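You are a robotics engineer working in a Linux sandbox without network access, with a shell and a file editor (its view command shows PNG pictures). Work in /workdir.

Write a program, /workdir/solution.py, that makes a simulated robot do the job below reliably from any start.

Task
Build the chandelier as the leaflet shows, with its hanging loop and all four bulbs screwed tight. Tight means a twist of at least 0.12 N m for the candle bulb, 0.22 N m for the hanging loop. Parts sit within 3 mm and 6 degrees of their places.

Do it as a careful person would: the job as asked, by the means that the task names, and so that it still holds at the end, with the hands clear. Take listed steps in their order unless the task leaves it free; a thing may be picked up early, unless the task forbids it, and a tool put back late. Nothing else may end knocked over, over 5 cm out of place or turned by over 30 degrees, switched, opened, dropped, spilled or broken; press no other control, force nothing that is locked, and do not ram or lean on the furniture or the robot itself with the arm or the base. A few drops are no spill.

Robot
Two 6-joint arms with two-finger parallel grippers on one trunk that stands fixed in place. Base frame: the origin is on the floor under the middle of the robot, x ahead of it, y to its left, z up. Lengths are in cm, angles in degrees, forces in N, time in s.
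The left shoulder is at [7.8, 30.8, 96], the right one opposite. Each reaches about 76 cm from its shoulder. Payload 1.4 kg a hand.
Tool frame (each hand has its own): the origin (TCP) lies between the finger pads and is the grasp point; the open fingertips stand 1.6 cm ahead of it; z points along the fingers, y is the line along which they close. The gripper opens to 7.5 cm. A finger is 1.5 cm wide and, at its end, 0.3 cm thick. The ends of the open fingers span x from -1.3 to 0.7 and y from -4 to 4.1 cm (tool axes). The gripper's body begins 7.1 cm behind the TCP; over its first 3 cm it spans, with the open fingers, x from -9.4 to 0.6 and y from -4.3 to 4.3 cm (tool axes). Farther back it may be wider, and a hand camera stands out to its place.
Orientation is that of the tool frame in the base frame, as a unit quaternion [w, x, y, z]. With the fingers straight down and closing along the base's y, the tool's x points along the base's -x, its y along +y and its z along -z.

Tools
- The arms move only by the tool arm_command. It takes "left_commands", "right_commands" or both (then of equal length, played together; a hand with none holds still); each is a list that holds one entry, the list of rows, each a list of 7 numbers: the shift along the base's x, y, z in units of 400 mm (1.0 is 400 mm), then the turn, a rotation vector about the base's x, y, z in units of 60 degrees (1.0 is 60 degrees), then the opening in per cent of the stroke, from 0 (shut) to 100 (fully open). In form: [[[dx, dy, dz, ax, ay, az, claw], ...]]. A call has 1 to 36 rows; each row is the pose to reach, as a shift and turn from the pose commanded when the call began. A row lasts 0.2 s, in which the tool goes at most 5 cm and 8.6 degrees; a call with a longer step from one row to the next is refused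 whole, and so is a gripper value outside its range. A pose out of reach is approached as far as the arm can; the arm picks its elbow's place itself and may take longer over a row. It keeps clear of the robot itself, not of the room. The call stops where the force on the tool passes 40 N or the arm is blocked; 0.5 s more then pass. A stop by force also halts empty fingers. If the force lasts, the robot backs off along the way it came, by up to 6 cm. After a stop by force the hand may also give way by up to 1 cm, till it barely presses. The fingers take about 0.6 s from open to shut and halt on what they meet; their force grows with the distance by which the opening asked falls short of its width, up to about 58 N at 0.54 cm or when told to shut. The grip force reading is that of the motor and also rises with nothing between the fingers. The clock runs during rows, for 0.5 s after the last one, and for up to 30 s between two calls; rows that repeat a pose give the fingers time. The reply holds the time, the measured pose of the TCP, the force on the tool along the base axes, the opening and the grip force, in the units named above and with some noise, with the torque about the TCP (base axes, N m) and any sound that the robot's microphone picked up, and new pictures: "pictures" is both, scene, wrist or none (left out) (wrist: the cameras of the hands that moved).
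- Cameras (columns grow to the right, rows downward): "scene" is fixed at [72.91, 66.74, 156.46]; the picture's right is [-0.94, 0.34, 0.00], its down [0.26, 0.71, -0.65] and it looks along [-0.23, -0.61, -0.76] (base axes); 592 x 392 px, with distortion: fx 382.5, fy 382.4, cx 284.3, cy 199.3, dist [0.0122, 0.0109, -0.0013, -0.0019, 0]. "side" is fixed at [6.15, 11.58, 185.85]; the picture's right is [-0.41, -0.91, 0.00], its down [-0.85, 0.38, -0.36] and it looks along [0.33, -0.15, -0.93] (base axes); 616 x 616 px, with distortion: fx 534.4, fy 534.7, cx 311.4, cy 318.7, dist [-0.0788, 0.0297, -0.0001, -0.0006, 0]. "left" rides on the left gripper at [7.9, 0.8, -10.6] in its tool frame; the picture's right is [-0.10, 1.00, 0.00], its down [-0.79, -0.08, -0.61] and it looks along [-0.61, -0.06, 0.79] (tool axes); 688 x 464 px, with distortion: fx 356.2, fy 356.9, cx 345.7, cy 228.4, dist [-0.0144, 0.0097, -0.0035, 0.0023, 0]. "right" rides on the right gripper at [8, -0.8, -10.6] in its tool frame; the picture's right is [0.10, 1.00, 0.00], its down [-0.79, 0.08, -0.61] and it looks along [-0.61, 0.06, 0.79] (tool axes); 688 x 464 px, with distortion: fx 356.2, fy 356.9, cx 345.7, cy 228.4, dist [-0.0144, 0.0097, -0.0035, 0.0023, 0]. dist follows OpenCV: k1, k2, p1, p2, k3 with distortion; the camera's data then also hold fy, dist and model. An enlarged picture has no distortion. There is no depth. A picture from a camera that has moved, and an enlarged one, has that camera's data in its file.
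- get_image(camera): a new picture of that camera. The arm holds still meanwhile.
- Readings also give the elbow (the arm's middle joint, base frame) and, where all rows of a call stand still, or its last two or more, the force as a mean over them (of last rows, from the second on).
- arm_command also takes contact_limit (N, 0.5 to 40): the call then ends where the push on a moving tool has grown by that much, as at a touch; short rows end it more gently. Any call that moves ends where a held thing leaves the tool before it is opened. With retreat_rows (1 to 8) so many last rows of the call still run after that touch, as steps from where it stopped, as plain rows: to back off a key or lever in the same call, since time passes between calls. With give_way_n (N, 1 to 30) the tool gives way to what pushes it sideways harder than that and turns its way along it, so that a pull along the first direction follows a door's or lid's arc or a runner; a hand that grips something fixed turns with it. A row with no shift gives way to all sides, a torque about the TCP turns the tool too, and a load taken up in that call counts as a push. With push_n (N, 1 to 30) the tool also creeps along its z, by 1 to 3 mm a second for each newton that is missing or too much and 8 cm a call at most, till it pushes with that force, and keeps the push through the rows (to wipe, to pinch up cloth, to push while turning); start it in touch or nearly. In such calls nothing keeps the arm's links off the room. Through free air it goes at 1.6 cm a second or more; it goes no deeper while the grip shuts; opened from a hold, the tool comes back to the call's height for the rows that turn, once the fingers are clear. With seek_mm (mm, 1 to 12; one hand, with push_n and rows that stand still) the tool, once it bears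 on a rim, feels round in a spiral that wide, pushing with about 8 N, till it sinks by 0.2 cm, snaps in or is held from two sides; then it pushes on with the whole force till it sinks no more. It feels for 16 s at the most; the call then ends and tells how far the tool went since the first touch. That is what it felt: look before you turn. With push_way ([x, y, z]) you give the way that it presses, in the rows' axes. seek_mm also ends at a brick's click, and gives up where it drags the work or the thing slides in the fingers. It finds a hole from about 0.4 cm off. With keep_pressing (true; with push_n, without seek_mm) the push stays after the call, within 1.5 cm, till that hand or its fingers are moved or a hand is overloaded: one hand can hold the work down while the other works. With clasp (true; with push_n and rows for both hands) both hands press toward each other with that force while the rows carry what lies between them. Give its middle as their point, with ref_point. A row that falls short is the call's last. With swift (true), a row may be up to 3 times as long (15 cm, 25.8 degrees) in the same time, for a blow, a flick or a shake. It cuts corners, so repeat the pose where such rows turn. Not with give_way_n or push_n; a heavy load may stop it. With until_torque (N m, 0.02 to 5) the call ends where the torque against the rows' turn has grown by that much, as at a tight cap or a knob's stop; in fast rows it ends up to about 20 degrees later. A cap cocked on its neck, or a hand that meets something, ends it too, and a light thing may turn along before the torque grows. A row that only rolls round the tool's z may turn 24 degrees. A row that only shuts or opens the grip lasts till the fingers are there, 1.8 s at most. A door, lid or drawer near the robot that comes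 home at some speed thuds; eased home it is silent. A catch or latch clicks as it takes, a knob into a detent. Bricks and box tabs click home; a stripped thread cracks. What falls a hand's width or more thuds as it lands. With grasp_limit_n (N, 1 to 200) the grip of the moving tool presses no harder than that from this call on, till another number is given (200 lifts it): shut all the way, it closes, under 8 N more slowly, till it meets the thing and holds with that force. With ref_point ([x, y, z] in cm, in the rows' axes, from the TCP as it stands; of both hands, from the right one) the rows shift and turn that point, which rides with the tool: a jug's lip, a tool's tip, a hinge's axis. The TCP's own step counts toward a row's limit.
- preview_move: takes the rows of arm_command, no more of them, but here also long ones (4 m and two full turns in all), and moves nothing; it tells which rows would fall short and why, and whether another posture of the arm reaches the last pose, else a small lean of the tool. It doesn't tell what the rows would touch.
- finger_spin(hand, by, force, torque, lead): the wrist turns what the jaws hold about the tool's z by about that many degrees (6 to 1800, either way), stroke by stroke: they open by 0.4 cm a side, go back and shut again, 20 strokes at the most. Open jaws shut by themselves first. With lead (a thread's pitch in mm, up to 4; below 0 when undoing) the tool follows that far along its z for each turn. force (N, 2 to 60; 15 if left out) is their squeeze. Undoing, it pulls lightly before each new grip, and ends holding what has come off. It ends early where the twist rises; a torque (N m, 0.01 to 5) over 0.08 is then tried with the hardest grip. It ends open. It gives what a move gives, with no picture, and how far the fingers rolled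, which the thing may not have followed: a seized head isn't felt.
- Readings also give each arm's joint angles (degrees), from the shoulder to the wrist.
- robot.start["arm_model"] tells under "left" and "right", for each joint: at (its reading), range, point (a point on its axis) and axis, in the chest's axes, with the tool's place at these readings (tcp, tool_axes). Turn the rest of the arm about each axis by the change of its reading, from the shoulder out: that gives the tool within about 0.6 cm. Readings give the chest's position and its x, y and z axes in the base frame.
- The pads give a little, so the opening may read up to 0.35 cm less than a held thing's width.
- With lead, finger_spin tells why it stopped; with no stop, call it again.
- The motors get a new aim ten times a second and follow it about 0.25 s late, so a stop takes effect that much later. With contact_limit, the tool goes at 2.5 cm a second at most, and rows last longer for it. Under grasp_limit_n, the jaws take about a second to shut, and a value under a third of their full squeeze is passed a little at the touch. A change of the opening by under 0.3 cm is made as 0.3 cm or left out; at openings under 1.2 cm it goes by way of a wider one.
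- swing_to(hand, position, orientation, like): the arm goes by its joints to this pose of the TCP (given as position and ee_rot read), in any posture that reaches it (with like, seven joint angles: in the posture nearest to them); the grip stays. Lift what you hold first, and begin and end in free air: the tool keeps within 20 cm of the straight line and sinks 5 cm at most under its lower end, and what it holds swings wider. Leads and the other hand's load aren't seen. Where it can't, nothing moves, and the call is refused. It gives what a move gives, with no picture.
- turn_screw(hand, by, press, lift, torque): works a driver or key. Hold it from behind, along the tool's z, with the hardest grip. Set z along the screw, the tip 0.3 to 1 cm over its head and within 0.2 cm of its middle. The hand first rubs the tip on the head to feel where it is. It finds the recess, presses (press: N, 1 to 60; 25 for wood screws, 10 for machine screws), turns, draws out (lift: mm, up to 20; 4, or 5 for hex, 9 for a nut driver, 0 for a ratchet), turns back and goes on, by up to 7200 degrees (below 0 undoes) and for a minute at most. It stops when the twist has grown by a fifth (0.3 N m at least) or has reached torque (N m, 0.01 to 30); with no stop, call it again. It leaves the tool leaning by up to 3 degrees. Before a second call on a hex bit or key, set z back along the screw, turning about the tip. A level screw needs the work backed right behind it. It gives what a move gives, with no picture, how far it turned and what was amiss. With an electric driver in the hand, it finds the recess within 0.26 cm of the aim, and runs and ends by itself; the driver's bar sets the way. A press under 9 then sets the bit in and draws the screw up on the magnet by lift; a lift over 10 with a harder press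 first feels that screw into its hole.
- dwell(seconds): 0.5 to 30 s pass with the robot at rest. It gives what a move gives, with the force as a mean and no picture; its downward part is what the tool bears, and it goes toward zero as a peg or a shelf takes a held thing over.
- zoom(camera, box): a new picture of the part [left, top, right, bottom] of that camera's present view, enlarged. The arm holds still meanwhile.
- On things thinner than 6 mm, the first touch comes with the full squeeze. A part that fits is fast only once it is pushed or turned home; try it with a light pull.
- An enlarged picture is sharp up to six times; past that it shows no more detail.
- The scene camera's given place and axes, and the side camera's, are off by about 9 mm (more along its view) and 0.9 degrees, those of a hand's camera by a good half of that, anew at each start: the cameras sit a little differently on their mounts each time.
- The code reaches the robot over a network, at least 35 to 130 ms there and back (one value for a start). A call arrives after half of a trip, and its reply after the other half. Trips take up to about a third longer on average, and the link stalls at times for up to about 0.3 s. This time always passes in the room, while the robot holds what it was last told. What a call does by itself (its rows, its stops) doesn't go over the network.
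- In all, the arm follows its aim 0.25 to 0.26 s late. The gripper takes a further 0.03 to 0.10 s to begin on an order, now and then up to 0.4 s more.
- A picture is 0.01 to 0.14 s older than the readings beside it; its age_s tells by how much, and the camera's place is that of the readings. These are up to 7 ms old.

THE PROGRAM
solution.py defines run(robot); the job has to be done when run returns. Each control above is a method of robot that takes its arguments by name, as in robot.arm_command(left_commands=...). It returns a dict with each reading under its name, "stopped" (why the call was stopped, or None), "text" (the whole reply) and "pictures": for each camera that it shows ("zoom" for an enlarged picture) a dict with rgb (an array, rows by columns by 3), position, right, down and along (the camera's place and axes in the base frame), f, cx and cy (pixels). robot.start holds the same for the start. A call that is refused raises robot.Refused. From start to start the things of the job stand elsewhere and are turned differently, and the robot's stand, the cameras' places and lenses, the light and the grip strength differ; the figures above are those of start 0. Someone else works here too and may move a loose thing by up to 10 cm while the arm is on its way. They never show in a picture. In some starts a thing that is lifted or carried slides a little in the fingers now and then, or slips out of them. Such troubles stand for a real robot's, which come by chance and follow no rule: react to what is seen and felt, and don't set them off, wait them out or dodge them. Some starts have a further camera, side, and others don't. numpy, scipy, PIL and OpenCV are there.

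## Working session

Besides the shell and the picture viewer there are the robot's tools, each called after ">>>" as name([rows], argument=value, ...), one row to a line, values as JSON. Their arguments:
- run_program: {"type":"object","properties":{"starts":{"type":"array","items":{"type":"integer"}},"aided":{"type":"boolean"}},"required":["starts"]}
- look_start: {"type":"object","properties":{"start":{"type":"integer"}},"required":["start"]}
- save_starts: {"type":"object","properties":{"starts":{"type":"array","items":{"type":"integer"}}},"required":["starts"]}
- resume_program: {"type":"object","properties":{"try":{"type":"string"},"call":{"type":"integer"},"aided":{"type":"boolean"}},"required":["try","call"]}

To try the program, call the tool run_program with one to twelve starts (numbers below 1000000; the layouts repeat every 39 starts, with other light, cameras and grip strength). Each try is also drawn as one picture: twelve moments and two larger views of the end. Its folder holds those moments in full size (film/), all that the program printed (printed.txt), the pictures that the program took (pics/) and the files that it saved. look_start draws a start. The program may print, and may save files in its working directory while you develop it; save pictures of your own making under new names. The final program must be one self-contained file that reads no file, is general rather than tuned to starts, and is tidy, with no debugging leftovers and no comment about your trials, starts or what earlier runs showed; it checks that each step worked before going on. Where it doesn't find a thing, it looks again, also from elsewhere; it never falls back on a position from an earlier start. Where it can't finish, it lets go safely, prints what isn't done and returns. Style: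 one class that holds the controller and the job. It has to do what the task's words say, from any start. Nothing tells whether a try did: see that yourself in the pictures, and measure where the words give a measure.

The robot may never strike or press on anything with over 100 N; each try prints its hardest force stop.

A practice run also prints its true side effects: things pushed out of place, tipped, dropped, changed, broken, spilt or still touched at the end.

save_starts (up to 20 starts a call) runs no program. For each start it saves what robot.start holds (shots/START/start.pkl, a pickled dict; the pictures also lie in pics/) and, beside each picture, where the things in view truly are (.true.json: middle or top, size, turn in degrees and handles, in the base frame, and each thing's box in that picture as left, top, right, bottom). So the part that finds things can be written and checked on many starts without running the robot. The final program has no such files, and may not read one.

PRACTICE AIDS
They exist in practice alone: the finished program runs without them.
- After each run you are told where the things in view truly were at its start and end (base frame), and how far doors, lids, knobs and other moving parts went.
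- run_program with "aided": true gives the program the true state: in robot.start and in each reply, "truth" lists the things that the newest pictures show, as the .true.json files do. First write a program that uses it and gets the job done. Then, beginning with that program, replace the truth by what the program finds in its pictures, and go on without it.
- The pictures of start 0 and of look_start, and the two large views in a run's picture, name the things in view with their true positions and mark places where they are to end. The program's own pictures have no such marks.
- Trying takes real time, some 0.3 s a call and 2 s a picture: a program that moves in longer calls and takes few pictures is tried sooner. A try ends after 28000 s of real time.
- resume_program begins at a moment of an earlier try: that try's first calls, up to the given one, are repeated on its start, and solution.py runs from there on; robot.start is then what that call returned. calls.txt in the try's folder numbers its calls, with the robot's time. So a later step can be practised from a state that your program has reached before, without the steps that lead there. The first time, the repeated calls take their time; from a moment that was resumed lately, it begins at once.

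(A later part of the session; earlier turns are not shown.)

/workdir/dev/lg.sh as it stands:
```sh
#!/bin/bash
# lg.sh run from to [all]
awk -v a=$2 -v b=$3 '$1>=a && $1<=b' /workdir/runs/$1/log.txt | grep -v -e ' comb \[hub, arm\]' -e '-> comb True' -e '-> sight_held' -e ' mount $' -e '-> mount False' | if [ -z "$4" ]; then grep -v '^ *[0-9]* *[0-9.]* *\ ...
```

>>> run_program(starts=[20,21,22,23,24,25,26,27,28,29,30,31])

```text
start 20: the program ran to its end; ended at 1775 s after 860 calls; force stops 0; side effects: none; picture: runs/030_start20/film.png
truly, at the start (base frame, cm): chandelier hub middle [46.3, 14.3, 83.2], turned -99.0 degrees; chandelier arm middle [28.5, 30.9, 80.7], turned 90.0 degrees; candle cup middle [29.7, 46.4, 74.8], turned -175.0 degrees; candle sleeve middle [42.2, -26.9, 76.6], turned 93.0 degrees; chandelier arm middle [33.7, 30.9, 80.7], turned 90.0 degrees; candle cup middle [31.7, 15.8, 74.8], turned -155.0 degrees; candle sleeve middle [61.5, -31.2, 76.6], turned 169.0 degrees; chandelier arm middle [38.9, 30.9, 80.7], turned 90.0 degrees; candle cup middle [53.6, 32.8, 74.8], turned -66.0 degrees; candle sleeve middle [44.7, -10.6, 76.6], turned 57.0 degrees; chandelier arm middle [44.1, 30.9, 80.7], turned 90.0 degrees; candle cup middle [43.8, 1.8, 74.8], turned 17.0 degrees; candle sleeve middle [42.7, -40.9, 76.6], turned -169.0 degrees; hub cover middle [30.7, -30.9, 75.5], turned -143.0 degrees; oak column middle [49.4, -21.6, 77.9], turned -116.0 degrees; brass collar middle [50.2, -15.1, 74.8], turned 2.0 degrees
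truly, at the end (base frame, cm): chandelier hub middle [33.4, 4.2, 83.2], turned -137.0 degrees; chandelier arm middle [38.7, -1.7, 80.1], turned -49.0 degrees; candle cup middle [25.1, 13.3, 80.5], turned -180.0 degrees; candle sleeve middle [41.7, -5.1, 83.4], turned 132.0 degrees; chandelier arm middle [39.2, 9.6, 80.1], turned 43.0 degrees; candle cup middle [42.6, 12.6, 80.5], turned 81.0 degrees; candle sleeve middle [42.5, 12.6, 83.4], turned -168.0 degrees; chandelier arm middle [27.6, -1.2, 80.1], turned -137.0 degrees; candle cup middle [41.7, -5.1, 80.5], turned -164.0 degrees; candle sleeve middle [25.0, 13.3, 83.4], turned 2.0 degrees; chandelier arm middle [28.1, 10.0, 80.1], turned 132.0 degrees; candle cup middle [24.3, -4.2, 80.5], turned -76.0 degrees; candle sleeve middle [24.2, -4.4, 83.4], turned -109.0 degrees; hub cover middle [33.4, 4.1, 80.3], turned -132.0 degrees; oak column middle [33.4, 4.1, 85.7], turned -134.0 degrees; brass collar middle [33.4, 4.1, 90.4], turned 75.0 degrees
The chandelier is built.
calls 860 cpu 151 MB 363 seated 20

start 21: the program ran to its end; ended at 1796 s after 877 calls; force stops 0; side effects: none; picture: runs/030_start21/film.png
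truly, at the start (base frame, cm): chandelier hub middle [39.5, -14.6, 83.2], turned -179.0 degrees; chandelier arm middle [33.5, 20.9, 80.7], turned 90.0 degrees; candle cup middle [42.4, 36.6, 74.8], turned -33.0 degrees; candle sleeve middle [75.5, -39.9, 76.6], turned -155.0 degrees; chandelier arm middle [38.7, 20.9, 80.7], turned 90.0 degrees; candle cup middle [61.8, 35.9, 74.8], turned 26.0 degrees; candle sleeve middle [61.3, -13.4, 76.6], turned -17.0 degrees; chandelier arm middle [43.9, 20.9, 80.7], turned 90.0 degrees; candle cup middle [45.6, 2.5, 74.8], turned 145.0 degrees; candle sleeve middle [50.8, -17.6, 76.6], turned -176.0 degrees; chandelier arm middle [49.1, 20.9, 80.7], turned 90.0 degrees; candle cup middle [37.0, 3.5, 74.8], turned -111.0 degrees; candle sleeve middle [51.9, -36.4, 76.6], turned -144.0 degrees; hub cover middle [35.9, -44.8, 75.5], turned 132.0 degrees; oak column middle [69.0, -38.8, 77.9], turned 174.0 degrees; brass collar middle [64.8, -33.0, 74.8], turned -96.0 degrees
truly, at the end (base frame, cm): chandelier hub middle [38.2, -0.2, 83.2], turned -135.0 degrees; chandelier arm middle [32.6, 5.4, 80.1], turned 135.0 degrees; candle cup middle [29.4, 8.7, 80.5], turned 73.0 degrees; candle sleeve middle [29.4, 8.7, 83.4], turned -78.0 degrees; chandelier arm middle [43.8, 5.4, 80.1], turned 44.0 degrees; candle cup middle [47.0, -8.9, 80.5], turned 11.0 degrees; candle sleeve middle [47.1, 8.5, 83.4], turned -32.0 degrees; chandelier arm middle [43.8, -5.7, 80.1], turned -45.0 degrees; candle cup middle [29.1, -8.8, 80.4], turned -69.0 degrees; candle sleeve middle [29.1, -8.9, 83.4], turned -58.0 degrees; chandelier arm middle [32.5, -5.7, 80.1], turned -137.0 degrees; candle cup middle [47.1, 8.5, 80.4], turned -8.0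 degrees; candle sleeve middle [47.0, -8.9, 83.4], turned -101.0 degrees; hub cover middle [38.1, -0.2, 80.3], turned 118.0 degrees; oak column middle [38.1, -0.2, 85.7], turned -157.0 degrees; brass collar middle [38.1, -0.2, 90.4], turned -35.0 degrees
Setback: the right arm cannot reach its aim.
Setback: there is no better place for the candle sleeve.
Setback: the candle sleeve is not where it was.
The chandelier is built.
calls 877 cpu 149 MB 367 seated 20

start 22: the program ran to its end; ended at 1675 s after 804 calls; force stops 0; side effects: none; picture: runs/030_start22/film.png
truly, at the start (base frame, cm): chandelier hub middle [51.4, -3.9, 83.2], turned 82.0 degrees; chandelier arm middle [23.5, 20.9, 80.7], turned 90.0 degrees; candle cup middle [38.3, 34.7, 74.8], turned 100.0 degrees; candle sleeve middle [41.6, -38.9, 76.6], turned -91.0 degrees; chandelier arm middle [28.7, 20.9, 80.7], turned 90.0 degrees; candle cup middle [51.6, 27.9, 74.8], turned -85.0 degrees; candle sleeve middle [39.4, -3.1, 76.6], turned 49.0 degrees; chandelier arm middle [33.9, 20.9, 80.7], turned 90.0 degrees; candle cup middle [49.7, 9.3, 74.8], turned -4.0 degrees; candle sleeve middle [38.4, -25.7, 76.6], turned 90.0 degrees; chandelier arm middle [39.1, 20.9, 80.7], turned 90.0 degrees; candle cup middle [32.9, 5.9, 74.8], turned 57.0 degrees; candle sleeve middle [66.1, -43.7, 76.6], turned 99.0 degrees; hub cover middle [24.8, -42.0, 75.5], turned 145.0 degrees; oak column middle [48.7, -50.5, 77.9], turned 6.0 degrees; brass collar middle [55.5, -19.5, 74.8], turned -168.0 degrees
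truly, at the end (base frame, cm): chandelier hub middle [33.0, -1.8, 83.2], turned 46.0 degrees; chandelier arm middle [27.3, 3.6, 80.1], turned 137.0 degrees; candle cup middle [41.9, -10.6, 80.4], turned 35.0 degrees; candle sleeve middle [24.3, -10.9, 83.4], turned -176.0 degrees; chandelier arm middle [27.5, -7.6, 80.1], turned -134.0 degrees; candle cup middle [41.8, 7.1, 80.4], turned 153.0 degrees; candle sleeve middle [23.9, 6.7, 83.4], turned 141.0 degrees; chandelier arm middle [38.5, 3.8, 80.1], turned 45.0 degrees; candle cup middle [24.0, 6.7, 80.4], turned 57.0 degrees; candle sleeve middle [41.9, -10.6, 83.4], turned 103.0 degrees; chandelier arm middle [38.6, -7.4, 80.1], turned -45.0 degrees; candle cup middle [24.3, -10.8, 80.4], turned 100.0 degrees; candle sleeve middle [41.7, 7.1, 83.4], turned -142.0 degrees; hub cover middle [33.1, -1.8, 80.3], turned 156.0 degrees; oak column middle [33.1, -1.9, 85.7], turned 81.0 degrees; brass collar middle [33.1, -1.9, 90.4], turned -137.0 degrees
Setback: no hand can move the candle bulb.
Setback: no hand can move the candle bulb.
Setback: no hand can move the candle bulb.
Setback: no hand can move the candle bulb.
Setback: no hand can move the candle bulb.
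Traceback (most recent call last):
  File "solution.py", line 2291, in persist
    self.recover()
    ~~~~~~~~~~~~^^
  File "solution.py", line 2420, in _rec
    if s.setbacks>4: raise RuntimeError('dev abort')
                     ^^^^^^^^^^^^^^^^^^^^^^^^^^^^^^^
RuntimeError: dev abort
calls 804 cpu 188 MB 363 seated 19

start 23: the program ran to its end; ended at 933 s after 527 calls; force stops 0; side effects: lamp cover is still touched; picture: runs/030_start23/film.png
truly, at the start (base frame, cm): chandelier hub middle [46.0, 15.1, 83.2], turned 32.0 degrees; chandelier arm middle [33.5, 30.9, 80.7], turned 90.0 degrees; candle cup middle [66.8, 26.4, 74.8], turned 180.0 degrees; candle sleeve middle [69.4, -23.9, 76.6], turned 124.0 degrees; chandelier arm middle [38.7, 30.9, 80.7], turned 90.0 degrees; candle cup middle [51.2, 57.6, 74.8], turned 160.0 degrees; candle sleeve middle [45.5, -11.0, 76.6], turned -146.0 degrees; chandelier arm middle [43.9, 30.9, 80.7], turned 90.0 degrees; candle cup middle [59.7, 42.8, 74.8], turned -46.0 degrees; candle sleeve middle [76.8, -22.9, 76.6], turned -21.0 degrees; chandelier arm middle [49.1, 30.9, 80.7], turned 90.0 degrees; candle cup middle [41.6, 44.0, 74.8], turned -94.0 degrees; candle sleeve middle [45.8, -20.6, 76.6], turned -4.0 degrees; hub cover middle [38.4, -42.4, 75.5], turned -128.0 degrees; oak column middle [64.9, -4.0, 77.9], turned -138.0 degrees; brass collar middle [51.7, 3.6, 74.8], turned 101.0 degrees
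truly, at the end (base frame, cm): chandelier hub middle [38.3, 4.0, 83.2], turned 44.0 degrees; chandelier arm middle [32.8, 9.7, 80.1], turned 134.0 degrees; candle cup middle [66.8, 26.4, 74.8], turned 180.0 degrees; candle sleeve middle [69.4, -23.9, 76.6], turned 124.0 degrees; chandelier arm middle [44.0, 9.5, 80.1], turned 44.0 degrees; candle cup middle [51.2, 57.6, 74.8], turned 160.0 degrees; candle sleeve middle [45.5, -11.0, 76.6], turned -146.0 degrees; chandelier arm middle [43.7, -1.7, 80.1], turned -46.0 degrees; candle cup middle [59.7, 42.8, 74.8], turned -46.0 degrees; candle sleeve middle [76.8, -22.9, 76.6], turned -21.0 degrees; chandelier arm middle [32.6, -1.6, 80.1], turned -135.0 degrees; candle cup middle [41.6, 44.0, 74.8], turned -94.0 degrees; candle sleeve middle [45.8, -20.6, 76.6], turned -4.0 degrees; hub cover middle [38.4, 5.1, 95.9], turned -22.0 degrees; oak column middle [64.9, -4.0, 77.9], turned -138.0 degrees; brass collar middle [51.7, 3.6, 74.8], turned 101.0 degrees
Setback: the hub cover does not go onto its seat.
Setback: the hub cover does not go onto its seat.
Setback: the hub cover does not go onto its seat.
Setback: the hub cover does not go onto its seat.
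Setback: the hub cover does not go onto its seat.
Traceback (most recent call last):
  File "solution.py", line 2291, in persist
    self.recover()
    ~~~~~~~~~~~~^^
  File "solution.py", line 2420, in _rec
    if s.setbacks>4: raise RuntimeError('dev abort')
                     ^^^^^^^^^^^^^^^^^^^^^^^^^^^^^^^
RuntimeError: dev abort
calls 527 cpu 160 MB 364 seated 4

start 24: the program ran to its end; ended at 1864 s after 913 calls; force stops 0; side effects: none; picture: runs/030_start24/film.png
truly, at the start (base frame, cm): chandelier hub middle [45.9, 14.7, 83.2], turned -67.0 degrees; chandelier arm middle [23.5, 30.9, 80.7], turned 90.0 degrees; candle cup middle [46.9, 40.7, 74.8], turned 103.0 degrees; candle sleeve middle [31.9, -42.0, 76.6], turned -162.0 degrees; chandelier arm middle [28.7, 30.9, 80.7], turned 90.0 degrees; candle cup middle [53.4, 49.8, 74.8], turned -143.0 degrees; candle sleeve middle [21.1, 4.9, 76.6], turned 176.0 degrees; chandelier arm middle [33.9, 30.9, 80.7], turned 90.0 degrees; candle cup middle [33.1, 16.8, 74.8], turned -41.0 degrees; candle sleeve middle [32.6, 5.5, 76.6], turned 85.0 degrees; chandelier arm middle [39.1, 30.9, 80.7], turned 90.0 degrees; candle cup middle [50.0, -8.8, 74.8], turned -72.0 degrees; candle sleeve middle [38.6, -37.8, 76.6], turned 173.0 degrees; hub cover middle [48.1, -42.4, 75.5], turned 78.0 degrees; oak column middle [30.1, -31.6, 77.9], turned 1.0 degrees; brass collar middle [42.8, -0.2, 74.8], turned 147.0 degrees
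truly, at the end (base frame, cm): chandelier hub middle [32.9, 4.7, 83.2], turned -61.0 degrees; chandelier arm middle [36.5, -2.3, 80.1], turned -64.0 degrees; candle cup middle [26.8, 15.5, 80.5], turned 149.0 degrees; candle sleeve middle [21.9, -1.1, 83.4], turned -174.0 degrees; chandelier arm middle [25.9, 1.0, 80.1], turned -152.0 degrees; candle cup middle [43.8, 10.7, 80.4], turned 150.0 degrees; candle sleeve middle [26.8, 15.6, 83.4], turned -156.0 degrees; chandelier arm middle [39.8, 8.5, 80.1], turned 28.0 degrees; candle cup middle [21.9, -1.2, 80.5], turned -135.0 degrees; candle sleeve middle [43.8, 10.8, 83.4], turned 51.0 degrees; chandelier arm middle [29.1, 11.6, 80.1], turned 119.0 degrees; candle cup middle [38.4, -6.5, 80.4], turned 90.0 degrees; candle sleeve middle [38.5, -6.4, 83.4], turned -175.0 degrees; hub cover middle [32.9, 4.7, 80.3], turned 108.0 degrees; oak column middle [32.9, 4.6, 85.7], turned 122.0 degrees; brass collar middle [32.9, 4.8, 90.4], turned 83.0 degrees
The chandelier is built.
calls 913 cpu 181 MB 363 seated 20

start 25: the program ran to its end; ended at 1781 s after 866 calls; force stops 0; side effects: none; picture: runs/030_start25/film.png
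truly, at the start (base frame, cm): chandelier hub middle [38.5, 6.8, 83.2], turned -34.0 degrees; chandelier arm middle [23.5, 25.9, 80.7], turned 90.0 degrees; candle cup middle [35.6, 38.7, 74.8], turned 95.0 degrees; candle sleeve middle [32.6, -8.2, 76.6], turned -172.0 degrees; chandelier arm middle [28.7, 25.9, 80.7], turned 90.0 degrees; candle cup middle [53.8, 18.0, 74.8], turned 87.0 degrees; candle sleeve middle [44.7, -47.3, 76.6], turned -1.0 degrees; chandelier arm middle [33.9, 25.9, 80.7], turned 90.0 degrees; candle cup middle [45.7, 19.2, 74.8], turned 161.0 degrees; candle sleeve middle [23.0, -44.1, 76.6], turned 168.0 degrees; chandelier arm middle [39.1, 25.9, 80.7], turned 90.0 degrees; candle cup middle [21.7, 4.2, 74.8], turned -9.0 degrees; candle sleeve middle [49.9, -39.3, 76.6], turned -163.0 degrees; hub cover middle [45.6, -9.1, 75.5], turned -24.0 degrees; oak column middle [50.7, -21.5, 77.9], turned 146.0 degrees; brass collar middle [38.2, -18.6, 74.8], turned 162.0 degrees
truly, at the end (base frame, cm): chandelier hub middle [33.7, 2.6, 83.2], turned -46.0 degrees; chandelier arm middle [28.3, 8.4, 80.1], turned 133.0 degrees; candle cup middle [42.7, 11.3, 80.5], turned -14.0 degrees; candle sleeve middle [25.1, 11.6, 83.4], turned -82.0 degrees; chandelier arm middle [39.1, -3.2, 80.1], turned -49.0 degrees; candle cup middle [42.0, -6.6, 80.4], turned 9.0 degrees; candle sleeve middle [42.7, 11.3, 83.4], turned 161.0 degrees; chandelier arm middle [39.4, 8.2, 80.1], turned 44.0 degrees; candle cup middle [25.1, 11.7, 80.4], turned -173.0 degrees; candle sleeve middle [24.6, -5.9, 83.4], turned -151.0 degrees; chandelier arm middle [28.0, -2.8, 80.1], turned -137.0 degrees; candle cup middle [24.7, -5.8, 80.4], turned -175.0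 degrees; candle sleeve middle [42.1, -6.6, 83.4], turned -165.0 degrees; hub cover middle [33.7, 2.6, 80.3], turned -26.0 degrees; oak column middle [33.7, 2.6, 85.7], turned -155.0 degrees; brass collar middle [33.7, 2.7, 90.4], turned -170.0 degrees
The chandelier is built.
calls 866 cpu 174 MB 363 seated 20

start 26: the program ran to its end; ended at 288 s after 117 calls; force stops 0; side effects: none; picture: runs/030_start26/film.png
truly, at the start (base frame, cm): chandelier hub middle [52.0, 2.3, 83.2], turned -37.0 degrees; chandelier arm middle [33.5, 20.9, 80.7], turned 90.0 degrees; candle cup middle [52.1, 33.3, 74.8], turned 176.0 degrees; candle sleeve middle [31.3, -15.9, 76.6], turned -165.0 degrees; chandelier arm middle [38.7, 20.9, 80.7], turned 90.0 degrees; candle cup middle [46.3, 51.1, 74.8], turned 176.0 degrees; candle sleeve middle [62.7, -9.0, 76.6], turned 22.0 degrees; chandelier arm middle [43.9, 20.9, 80.7], turned 90.0 degrees; candle cup middle [54.3, 45.4, 74.8], turned 150.0 degrees; candle sleeve middle [66.2, -25.3, 76.6], turned -80.0 degrees; chandelier arm middle [49.1, 20.9, 80.7], turned 90.0 degrees; candle cup middle [67.7, 13.4, 74.8], turned 103.0 degrees; candle sleeve middle [46.4, -39.8, 76.6], turned 56.0 degrees; hub cover middle [37.5, -43.5, 75.5], turned -93.0 degrees; oak column middle [43.9, -19.5, 77.9], turned 127.0 degrees; brass collar middle [49.1, -46.2, 74.8], turned -152.0 degrees
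truly, at the end (base frame, cm): chandelier hub middle [39.4, -5.9, 83.2], turned -44.0 degrees; chandelier arm middle [33.5, 20.9, 80.7], turned 90.0 degrees; candle cup middle [52.1, 33.3, 74.8], turned 176.0 degrees; candle sleeve middle [31.3, -15.9, 76.6], turned -165.0 degrees; chandelier arm middle [38.7, 20.9, 80.7], turned 90.0 degrees; candle cup middle [46.3, 51.1, 74.8], turned 176.0 degrees; candle sleeve middle [62.7, -9.0, 76.6], turned 22.0 degrees; chandelier arm middle [43.9, 20.9, 80.7], turned 90.0 degrees; candle cup middle [54.3, 45.4, 74.8], turned 150.0 degrees; candle sleeve middle [66.2, -25.3, 76.6], turned -80.0 degrees; chandelier arm middle [49.0, 20.9, 80.7], turned 91.0 degrees; candle cup middle [67.7, 13.4, 74.8], turned 103.0 degrees; candle sleeve middle [46.4, -39.8, 76.6], turned 56.0 degrees; hub cover middle [37.5, -43.5, 75.5], turned -93.0 degrees; oak column middle [43.9, -19.5, 77.9], turned 127.0 degrees; brass collar middle [49.1, -46.2, 74.8], turned -152.0 degrees
Setback: the seat of the arm is not where it was.
Setback: the chandelier is not where it stood.
Setback: the chandelier is not where it stood.
Setback: the chandelier is not where it stood.
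Setback: the chandelier is not where it stood.
Traceback (most recent call last):
  File "solution.py", line 2291, in persist
    self.recover()
    ~~~~~~~~~~~~^^
  File "solution.py", line 2420, in _rec
    if s.setbacks>4: raise RuntimeError('dev abort')
                     ^^^^^^^^^^^^^^^^^^^^^^^^^^^^^^^
RuntimeError: dev abort
calls 117 cpu 99 MB 368 seated 0

start 27: the program ran to its end; ended at 1839 s after 896 calls; force stops 0; side effects: none; picture: runs/030_start27/film.png
truly, at the start (base frame, cm): chandelier hub middle [49.5, 10.5, 83.2], turned -30.0 degrees; chandelier arm middle [28.5, 30.9, 80.7], turned 90.0 degrees; candle cup middle [38.6, 53.4, 74.8], turned 41.0 degrees; candle sleeve middle [24.7, 3.9, 76.6], turned -64.0 degrees; chandelier arm middle [33.7, 30.9, 80.7], turned 90.0 degrees; candle cup middle [53.1, 43.9, 74.8], turned 93.0 degrees; candle sleeve middle [39.4, -3.8, 76.6], turned 22.0 degrees; chandelier arm middle [38.9, 30.9, 80.7], turned 90.0 degrees; candle cup middle [26.4, 43.5, 74.8], turned 29.0 degrees; candle sleeve middle [46.4, 0.3, 76.6], turned 86.0 degrees; chandelier arm middle [44.1, 30.9, 80.7], turned 90.0 degrees; candle cup middle [61.0, 53.1, 74.8], turned -176.0 degrees; candle sleeve middle [30.5, -1.4, 76.6], turned -139.0 degrees; hub cover middle [29.0, -43.3, 75.5], turned -93.0 degrees; oak column middle [48.2, -18.7, 77.9], turned 49.0 degrees; brass collar middle [51.7, -11.3, 74.8], turned 114.0 degrees
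truly, at the end (base frame, cm): chandelier hub middle [32.9, 2.9, 83.2], turned -44.0 degrees; chandelier arm middle [38.6, -2.6, 80.1], turned -43.0 degrees; candle cup middle [41.7, 11.7, 80.5], turned -94.0 degrees; candle sleeve middle [41.6, 11.8, 83.4], turned -49.0 degrees; chandelier arm middle [27.1, 8.3, 80.1], turned 137.0 degrees; candle cup middle [41.9, -5.7, 80.5], turned -11.0 degrees; candle sleeve middle [24.0, -5.9, 83.4], turned -7.0 degrees; chandelier arm middle [38.4, 8.5, 80.1], turned 44.0 degrees; candle cup middle [23.8, 11.5, 80.4], turned 0.0 degrees; candle sleeve middle [23.8, 11.5, 83.4], turned 89.0 degrees; chandelier arm middle [27.3, -2.7, 80.1], turned -135.0 degrees; candle cup middle [24.0, -5.9, 80.4], turned 65.0 degrees; candle sleeve middle [41.9, -5.7, 83.4], turned -110.0 degrees; hub cover middle [32.8, 3.0, 80.3], turned -47.0 degrees; oak column middle [32.8, 2.8, 85.7], turned 22.0 degrees; brass collar middle [32.8, 2.8, 90.4], turned 132.0 degrees
The chandelier is built.
calls 896 cpu 164 MB 363 seated 20

start 28: the program ran to its end; ended at 393 s after 189 calls; force stops 0; side effects: lamp arm3 is still touched; picture: runs/030_start28/film.png
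truly, at the start (base frame, cm): chandelier hub middle [25.1, 19.9, 83.2], turned -57.0 degrees; chandelier arm middle [23.5, 35.9, 80.7], turned 90.0 degrees; candle cup middle [30.8, 53.3, 74.8], turned 131.0 degrees; candle sleeve middle [27.5, -0.5, 76.6], turned 160.0 degrees; chandelier arm middle [28.7, 35.9, 80.7], turned 90.0 degrees; candle cup middle [52.6, 20.6, 74.8], turned -42.0 degrees; candle sleeve middle [42.4, 7.2, 76.6], turned 22.0 degrees; chandelier arm middle [33.9, 35.9, 80.7], turned 90.0 degrees; candle cup middle [49.3, 31.6, 74.8], turned 133.0 degrees; candle sleeve middle [42.9, -0.9, 76.6], turned -141.0 degrees; chandelier arm middle [39.1, 35.9, 80.7], turned 90.0 degrees; candle cup middle [56.6, -2.3, 74.8], turned 105.0 degrees; candle sleeve middle [61.8, -24.1, 76.6], turned -150.0 degrees; hub cover middle [27.4, -28.6, 75.5], turned 179.0 degrees; oak column middle [38.1, 17.1, 77.9], turned 31.0 degrees; brass collar middle [22.3, 2.1, 74.8], turned -86.0 degrees
truly, at the end (base frame, cm): chandelier hub middle [32.5, 10.4, 83.2], turned -76.0 degrees; chandelier arm middle [30.6, 18.1, 80.1], turned 104.0 degrees; candle cup middle [30.8, 53.3, 74.8], turned 131.0 degrees; candle sleeve middle [27.5, -0.5, 76.6], turned 160.0 degrees; chandelier arm middle [34.4, 2.7, 80.1], turned -75.0 degrees; candle cup middle [52.6, 20.6, 74.8], turned -42.0 degrees; candle sleeve middle [42.4, 7.2, 76.6], turned 22.0 degrees; chandelier arm middle [40.2, 12.3, 80.1], turned 14.0 degrees; candle cup middle [49.3, 31.6, 74.8], turned 133.0 degrees; candle sleeve middle [42.9, -0.9, 76.6], turned -141.0 degrees; chandelier arm middle [39.2, 35.4, 83.2], turned 79.0 degrees; candle cup middle [56.6, -2.3, 74.8], turned 105.0 degrees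; candle sleeve middle [61.8, -24.1, 76.6], turned -150.0 degrees; hub cover middle [27.4, -28.6, 75.5], turned 179.0 degrees; oak column middle [38.1, 17.1, 77.9], turned 31.0 degrees; brass collar middle [40.1, -17.6, 74.8], turned 121.0 degrees
Setback: the arm does not sit in the hand as it should.
Setback: the left arm cannot reach its aim.
Setback: the left arm cannot reach its aim.
Setback: the left arm cannot reach its aim.
Setback: the left arm cannot reach its aim.
Traceback (most recent call last):
  File "solution.py", line 2291, in persist
    self.recover()
    ~~~~~~~~~~~~^^
  File "solution.py", line 2420, in _rec
    if s.setbacks>4: raise RuntimeError('dev abort')
                     ^^^^^^^^^^^^^^^^^^^^^^^^^^^^^^^
RuntimeError: dev abort
calls 189 cpu 93 MB 363 seated 3

start 29: the program ran to its end; ended at 1936 s after 957 calls; force stops 0; side effects: none; picture: runs/030_start29/film.png
truly, at the start (base frame, cm): chandelier hub middle [47.4, 4.6, 83.2], turned -159.0 degrees; chandelier arm middle [28.5, 20.9, 80.7], turned 90.0 degrees; candle cup middle [31.8, 32.4, 74.8], turned -63.0 degrees; candle sleeve middle [26.8, -40.3, 76.6], turned 31.0 degrees; chandelier arm middle [33.7, 20.9, 80.7], turned 90.0 degrees; candle cup middle [51.6, 36.1, 74.8], turned 49.0 degrees; candle sleeve middle [60.4, -33.2, 76.6], turned -60.0 degrees; chandelier arm middle [38.9, 20.9, 80.7], turned 90.0 degrees; candle cup middle [63.7, 12.6, 74.8], turned 148.0 degrees; candle sleeve middle [50.6, -10.4, 76.6], turned -27.0 degrees; chandelier arm middle [44.1, 20.9, 80.7], turned 90.0 degrees; candle cup middle [61.7, -2.1, 74.8], turned -142.0 degrees; candle sleeve middle [57.6, -16.8, 76.6], turned 35.0 degrees; hub cover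 middle [52.7, -44.2, 75.5], turned -96.0 degrees; oak column middle [61.3, -23.0, 77.9], turned -156.0 degrees; brass collar middle [44.8, -32.9, 74.8], turned -58.0 degrees
truly, at the end (base frame, cm): chandelier hub middle [34.1, 0.1, 83.2], turned -133.0 degrees; chandelier arm middle [39.4, 6.0, 80.1], turned 48.0 degrees; candle cup middle [25.0, 8.8, 80.4], turned -121.0 degrees; candle sleeve middle [25.4, -8.8, 83.4], turned 77.0 degrees; chandelier arm middle [28.4, 5.5, 80.1], turned 136.0 degrees; candle cup middle [42.5, 9.4, 80.5], turned 12.0 degrees; candle sleeve middle [25.1, 8.8, 83.4], turned 27.0 degrees; chandelier arm middle [28.6, -5.6, 80.1], turned -134.0 degrees; candle cup middle [43.2, -8.3, 80.5], turned 165.0 degrees; candle sleeve middle [43.2, -8.3, 83.4], turned -27.0 degrees; chandelier arm middle [39.8, -5.3, 80.1], turned -43.0 degrees; candle cup middle [25.4, -8.9, 80.4], turned -67.0 degrees; candle sleeve middle [42.4, 9.4, 83.4], turned 13.0 degrees; hub cover middle [34.1, 0.1, 80.3], turned -64.0 degrees; oak column middle [34.0, 0.1, 85.7], turned -92.0 degrees; brass collar middle [34.0, 0.1, 90.4], turned -39.0 degrees
Setback: the hanging loop does not go onto its seat.
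The chandelier is built.
calls 957 cpu 169 MB 364 seated 20

start 30: the program ran to its end; ended at 1796 s after 879 calls; force stops 1, the hardest at 40 N; side effects: none; picture: runs/030_start30/film.png
truly, at the start (base frame, cm): chandelier hub middle [50.3, 15.5, 83.2], turned 138.0 degrees; chandelier arm middle [23.5, 30.9, 80.7], turned 90.0 degrees; candle cup middle [41.4, 52.7, 74.8], turned -54.0 degrees; candle sleeve middle [56.5, -14.1, 76.6], turned 168.0 degrees; chandelier arm middle [28.7, 30.9, 80.7], turned 90.0 degrees; candle cup middle [56.7, 44.9, 74.8], turned 26.0 degrees; candle sleeve middle [56.3, -22.8, 76.6], turned 53.0 degrees; chandelier arm middle [33.9, 30.9, 80.7], turned 90.0 degrees; candle cup middle [31.3, 54.9, 74.8], turned -76.0 degrees; candle sleeve middle [45.9, -11.6, 76.6], turned -45.0 degrees; chandelier arm middle [39.1, 30.9, 80.7], turned 90.0 degrees; candle cup middle [33.1, 8.6, 74.8], turned -162.0 degrees; candle sleeve middle [50.9, -8.9, 76.6], turned 69.0 degrees; hub cover middle [37.7, -48.1, 75.5], turned 92.0 degrees; oak column middle [56.4, -32.4, 77.9], turned -67.0 degrees; brass collar middle [35.0, -4.5, 74.8], turned -52.0 degrees
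truly, at the end (base frame, cm): chandelier hub middle [32.5, 6.2, 83.2], turned 162.0 degrees; chandelier arm middle [25.0, 8.7, 80.1], turned 161.0 degrees; candle cup middle [20.7, 10.3, 80.5], turned 34.0 degrees; candle sleeve middle [44.4, 2.6, 83.4], turned 163.0 degrees; chandelier arm middle [34.9, 13.7, 80.1], turned 72.0 degrees; candle cup middle [44.4, 2.6, 80.5], turned -67.0 degrees; candle sleeve middle [20.7, 10.2, 83.4], turned 108.0 degrees; chandelier arm middle [40.1, 3.9, 80.1], turned -17.0 degrees; candle cup middle [36.3, 18.0, 80.4], turned -32.0 degrees; candle sleeve middle [36.3, 18.0, 83.4], turned -2.0 degrees; chandelier arm middle [30.0, -1.3, 80.1], turned -109.0 degrees; candle cup middle [28.4, -5.6, 80.4], turned -17.0 degrees; candle sleeve middle [28.4, -5.5, 83.4], turned 31.0 degrees; hub cover middle [32.4, 6.1, 80.3], turned -29.0 degrees; oak column middle [32.5, 6.2, 85.7], turned -36.0 degrees; brass collar middle [32.5, 6.2, 90.4], turned 37.0 degrees
Setback: the candle bulb does not show on its thread.
Setback: the candle bulb does not show on its thread.
The chandelier is built.
calls 879 cpu 165 MB 366 seated 20

start 31: the program ran to its end; ended at 2371 s after 1113 calls; force stops 0; side effects: lamp bulb3 on the floor; picture: runs/030_start31/film.png
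truly, at the start (base frame, cm): chandelier hub middle [45.6, -0.8, 83.2], turned 136.0 degrees; chandelier arm middle [28.5, 25.9, 80.7], turned 90.0 degrees; candle cup middle [50.9, 42.1, 74.8], turned 150.0 degrees; candle sleeve middle [56.8, -28.0, 76.6], turned -137.0 degrees; chandelier arm middle [33.7, 25.9, 80.7], turned 90.0 degrees; candle cup middle [42.7, 51.9, 74.8], turned -14.0 degrees; candle sleeve middle [35.5, 14.2, 76.6], turned -107.0 degrees; chandelier arm middle [38.9, 25.9, 80.7], turned 90.0 degrees; candle cup middle [34.3, 41.2, 74.8], turned 140.0 degrees; candle sleeve middle [61.8, -33.8, 76.6], turned 73.0 degrees; chandelier arm middle [44.1, 25.9, 80.7], turned 90.0 degrees; candle cup middle [59.5, 31.1, 74.8], turned -58.0 degrees; candle sleeve middle [34.6, -11.1, 76.6], turned -39.0 degrees; hub cover middle [51.0, -17.5, 75.5], turned 90.0 degrees; oak column middle [52.5, 11.6, 77.9], turned 93.0 degrees; brass collar middle [57.4, -7.3, 74.8], turned 41.0 degrees
truly, at the end (base frame, cm): chandelier hub middle [33.3, 1.4, 83.2], turned 134.0 degrees; chandelier arm middle [38.7, -4.3, 80.1], turned -46.0 degrees; candle cup middle [41.8, -7.5, 80.4], turned 145.0 degrees; candle sleeve middle [24.2, -7.3, 83.4], turned 78.0 degrees; chandelier arm middle [39.0, 6.8, 80.1], turned 43.0 degrees; candle cup middle [42.3, 9.9, 80.4], turned -65.0 degrees; candle sleeve middle [24.3, 10.1, 83.4], turned -166.0 degrees; chandelier arm middle [27.5, -4.1, 80.1], turned -136.0 degrees; candle cup middle [24.4, 10.1, 80.5], turned 110.0 degrees; candle sleeve middle [41.8, -7.5, 83.4], turned 66.0 degrees; chandelier arm middle [27.7, 6.9, 80.1], turned 136.0 degrees; candle cup middle [24.2, -7.2, 80.5], turned -134.0 degrees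; candle sleeve middle [42.3, 9.9, 83.4], turned 18.0 degrees; hub cover middle [33.3, 1.4, 80.3], turned 87.0 degrees; oak column middle [33.2, 1.4, 85.7], turned 72.0 degrees; brass collar middle [33.2, 1.4, 90.4], turned 55.0 degrees
Setback: the candle bulb does not show on its thread.
Setback: the candle bulb does not show on its thread.
Setback: the fingers have missed the candle bulb.
Setback: the fingers have missed the candle bulb.
Setback: the fingers have missed the candle bulb.
Traceback (most recent call last):
  File "solution.py", line 2291, in persist
    self.recover()
    ~~~~~~~~~~~~^^
  File "solution.py", line 2420, in _rec
    if s.setbacks>4: raise RuntimeError('dev abort')
                     ^^^^^^^^^^^^^^^^^^^^^^^^^^^^^^^
RuntimeError: dev abort
calls 1113 cpu 219 MB 363 seated 20
```

```bash
cd /workdir/dev; W=220 ./lg.sh 030_start26 40 120 all | tail -110
```

```text
 57 172.2 . l 25 [52.08 2.35 95.48] miss [.12 -.1 .5 -.45 -.69 .05] [1. -1. 2.] op 3.39
 58 172.2 -> sight_loose True hub@[51.9 2.47 83.19] .61 
 59 174.5 . l 7 [51.87 2.39 88.72] miss [-.03 -.1 -.26 .23 .12 .04] [1. -. 4.] op 3.39
 60 176.1 . l 5 [51.91 2.5 87.22] miss [-.04 -.08 -.28 .42 .47 -.08] [1. -1. 2.] op 3.39
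 61 177.3 -> grip .94 
 62 179.4 . l 1 [52.01 2.47 87.4] miss [.1 -.01 .19 -.25 -.41 -.03] F[. . 6.] [8. -4. -1.] op .94 tip [52.13 2.42 74.16]
 63 183.8 . l 17 [37.97 -.18 87.46] miss [.48 -.18 .27 -1.13 -.75 .64] F[-1.97 -.34 6.] [3. 1. -5.] op .94 tip [38.02 -.56 74.23]
 64 185.4 . l 1 [37.97 -.04 87.34] miss [.03 .17 -.12 .02 -.36 .31] F[. . .] [2. -2. -1.] op .94
 65 186.4 -> grip 3.95 
 66 188.4 . l 7 [37.94 . 93.21] miss [.01 .09 -.14 -.1 -.06 -.02] [. 1. -3.] op 3.95
 66 188.4 find_chandelier
 67 190.4 . l 7 [33.26 2.32 96.12] miss [.01 .12 -. .11 .23 .02] [-2. 3. -1.] op 3.95
 68 190.4 fit sight_base .85 share 1.00 [.15 .5 -.01 -.2 .02 45.4]
 68 190.4 -> make_room False cpu 2.8
 68 190.4 make_room
 68 190.4 -> choose_site {cost=14.39 frame=<[38.18 -.06 74.] tilt 0 yaw 46> start=<[38.18 -.06 74.] tilt 0 yaw 46> stays=True} cpu 1.6
 68 190.4 -> in_the_way [] 
 68 190.4 -> make_room True cpu 1.9
 68 190.4 mount
 68 190.4 -> choose {cost=0.17 item=arm@[48.96 21.07 80.71] seat=seat:arm90 hand=left grasp=<[9.6 . 10.2] tilt 8 yaw 90> opening=4.16 drop=0.00 yaw=0.00} cpu .9
 68 190.4 take
 69 198.3 . l 13 [48.77 25.68 89.64] miss [-.17 -.02 .04 .19 -.34 -.23] [-4. . .] op 4.27
 70 198.3 -> sight_loose True arm@[49.02 21.08 80.65] .71 
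 71 200.2 . l 5 [48.98 25.77 86.21] miss [-.03 .07 -.04 -.02 .03 .14] [. -1. 2.] op 4.27
 72 201.8 . l 5 [48.9 25.69 84.7] miss [-.11 .02 -.06 -.11 .14 .19] [1. 1. 2.] op 4.27
 73 203.7 -> grip 1.68 
 74 205.9 . l 8 [49.09 25.61 92.46] miss [.23 .02 .04 -.15 -.12 .09] [-1. -. -3.] op 1.68 tip [49.27 16.17 83.84]
 74 205.9 insert
 75 209.5 . l 13 [29.18 8.79 88.3] miss [.05 .06 .04 .22 .08 -.06] [2. -2. -.] op 1.68 tip [35.97 2.07 79.6]
 75 209.5 feel_in
 77 209.5 fit sight_held .74 share 1.53 [-.16 .01 -.04 -.09 -.1 -.2]
 77 209.5 fit sight_base .05 share 1.40 [.06 -.55 -.04 .04 .04 .08]
 77 209.5 -> aim_at SETBACK the seat of the arm is not where it was 
 77 209.5 -> feel_in SETBACK the seat of the arm is not where it was cpu .6
 77 209.5 -> insert SETBACK the seat of the arm is not where it was cpu 1.0
 77 209.5 -> mount SETBACK the seat of the arm is not where it was cpu 2.1
 77 209.5 PRINT Setback: the seat of the arm is not where it was.
 78 211.1 -> grip 1.68 
 78 211.1 set_down
 79 215.4 . l 15 [49.29 25.68 88.92] miss [.25 -.24 .17 .12 -.07 -.07] [-10. 1. -4.] op 1.68 tip [49.61 16.14 80.28]
 80 215.4 fit sight_held .74 share .80 [.02 -. .03 -.04 .11 .08]
 81 217.1 . l 4 [48.69 25.63 86.55] miss [-.08 .09 -.11 -.1 .36 -.17] [8. -2. -2.] op 1.68 tip [48.86 16.18 77.97]
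 81 217.1 rock
 81 217.1 tip [-.16 .07 1.92]
 82 221.7 . l 20 [48.59 25.92 85.49] miss [-.18 .28 .85 .22 -.23 -.13] F[-. -. -2.5] [7. 1. 5.] op 1.68 tip [-.18 .29 .81]
 83 222.7 -> grip 2.97 
 84 224.5 . l 6 [48.52 26.12 89.84] miss [-.1 .15 -.21 -.02 .12 .11] [-. -1. -3.] op 2.97
 85 224.5 -> sight_loose True arm@[48.98 21.04 80.67] .72 
 85 224.5 mount
 85 224.5 find_seats
 85 224.5 find_chandelier
 86 228.1 . l 13 [35. 5.67 95.82] miss [-.17 .11 -.1 .45 .41 -.09] [-1. . -2.] op 2.97
 87 228.1 fit sight_base .07 share 1.00 [.5 -2.5 .1 .1 .03 29.58]
 88 231.6 . l 5 [34.32 6.29 100.62] miss [.09 -.31 -. -.35 .04 -.14] [-4. 3. -2.] op 2.97
 89 231.6 fit sight_base .20 share 1.00 [.7 -4.26 .18 .08 -.13 45.5]
 90 235.2 . l 7 [34.08 2.72 95.81] miss [-.25 .16 .08 .42 .01 .05] [-2. 3. .] op 2.97
 91 235.2 fit sight_base .21 share .96 [.47 -4.5 .18 .09 -.25 45.09]
 92 238.7 . l 6 [30.31 3.17 101.57] miss [-. -.06 .22 .12 -.23 -.06] [3. -2. 1.] op 2.97
 93 238.7 fit sight_base .18 share .96 [.1 -4.56 .15 .3 -.15 30.4]
 93 238.7 -> find_chandelier SETBACK the chandelier is not where it stood cpu 6.6
 93 238.7 -> find_seats SETBACK the chandelier is not where it stood cpu 6.6
 93 238.7 -> mount SETBACK the chandelier is not where it stood cpu 6.6
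 93 238.7 PRINT Setback: the chandelier is not where it stood.
 93 238.7 mount
 93 238.7 find_seats
 93 238.7 find_chandelier
 94 242.5 . l 7 [32.2 .24 95.13] miss [.1 .22 -.09 .16 .14 -.22] [1. -2. 3.] op 2.97
 95 242.5 fit sight_base .05 share 1.00 [-.19 -.56 -.04 .02 -. 45.24]
 96 246.4 . l 8 [33.93 2.28 95.8] miss [.07 .05 -.02 -.06 .13 .08] [-4. 4. -3.] op 2.97
 97 246.4 fit sight_base .18 share .90 [.14 -4.45 .13 .11 -.13 50.2]
 98 250.0 . l 7 [34.45 4.26 97.65] miss [.1 -.09 .06 -.38 -.01 .24] [2. -3. -1.] op 2.97
 99 250.0 fit sight_base .21 share 1.00 [.66 -4.55 .23 .14 -.08 44.25]
 100 252.5 . l 2 [34.11 4.04 96.48] miss [-.03 .09 .04 .1 -.17 -.16] [8. -6. 2.] op 2.97
 101 252.5 fit sight_base .21 share 1.00 [.54 -4.36 .16 .11 -.14 45.59]
 101 252.5 -> find_chandelier SETBACK the chandelier is not where it stood cpu 6.2
 101 252.5 -> find_seats SETBACK the chandelier is not where it stood cpu 6.2
 101 252.5 -> mount SETBACK the chandelier is not where it stood cpu 6.2
 101 252.5 PRINT Setback: the chandelier is not where it stood.
 101 252.5 mount
 101 252.5 find_seats
 101 252.5 find_chandelier
 102 256.5 . l 9 [37.22 4.33 94.79] miss [.01 -.1 -.08 -.15 .31 .21] [-8. 6. -3.] op 2.97
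 103 256.5 fit sight_base .00 share .84 [1.66 -2.96 .1 .04 -.01 55.3]
 104 261.4 . l 15 [32.61 -.19 96.6] miss [-.1 .08 -.13 .59 .13 .04] [-4. 5. -2.] op 2.97
 105 261.4 fit sight_base .12 share .86 [1.33 -4.77 .1 .07 .02 34.41]
 106 267.2 . l 18 [39.19 5.5 94.99] miss [.11 -.02 -.15 .1 .51 .06] [-2. 2. .] op 2.97
 107 267.2 fit sight_base .10 share .84 [1.04 -3.81 .15 .05 -.02 39.96]
 108 272.3 . l 15 [33.47 1.02 96.95] miss [.02 -.06 .25 -.11 -.33 -.1] [-2. 1. -2.] op 2.97
 109 272.3 fit sight_base .07 share .91 [.85 -4.28 .13 .05 -.04 45.07]
 109 272.3 -> find_chandelier SETBACK the chandelier is not where it stood cpu 5.7
 109 272.3 -> find_seats SETBACK the chandelier is not where it stood cpu 5.7
 109 272.3 -> mount SETBACK the chandelier is not where it stood cpu 5.7
 109 272.3 PRINT Setback: the chandelier is not where it stood.
 109 272.3 mount
 109 272.3 find_seats
 109 272.3 find_chandelier
 110 276.9 . l 12 [36.38 7.05 99.87] miss [-.13 .06 -.15 .24 .61 .08] [. -1. -.] op 2.97
 111 276.9 fit sight_base .03 share 1.00 [-.1 -2.82 .1 .04 .06 19.59]
 112 280.1 . l 6 [37.82 5.4 93.57] miss [.11 -.07 .26 -.26 -.32 .17] [3. -4. 1.] op 2.97
 113 280.1 fit sight_base .10 share .83 [1.28 -3.7 .16 .11 -.06 86.2]
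 114 284.3 . l 11 [31.24 5.84 100.04] miss [.05 -.04 -.03 .01 -.17 -.39] [5. -4. 2.] op 2.97
 115 284.3 fit sight_base .22 share 1.00 [.17 -4.1 .13 .14 -.2 30.13]
 116 287.6 . l 6 [33.83 5.56 99.61] miss [-.06 -.02 -.02 .07 .08 .05] [-7. 6. -5.] op 2.97
 117 287.6 fit sight_base .19 share 1.00 [.39 -4.21 .1 .12 -.02 35.36]
 117 287.6 -> find_chandelier SETBACK the chandelier is not where it stood cpu 5.3
 117 287.6 -> find_seats SETBACK the chandelier is not where it stood cpu 5.3
 117 287.6 -> mount SETBACK the chandelier is not where it stood cpu 5.3
 117 287.6 PRINT Setback: the chandelier is not where it stood.
 117 287.6 Traceback (most recent call last):
 117 287.6 PRINT calls 117 cpu 99 MB 368 seated 0
```

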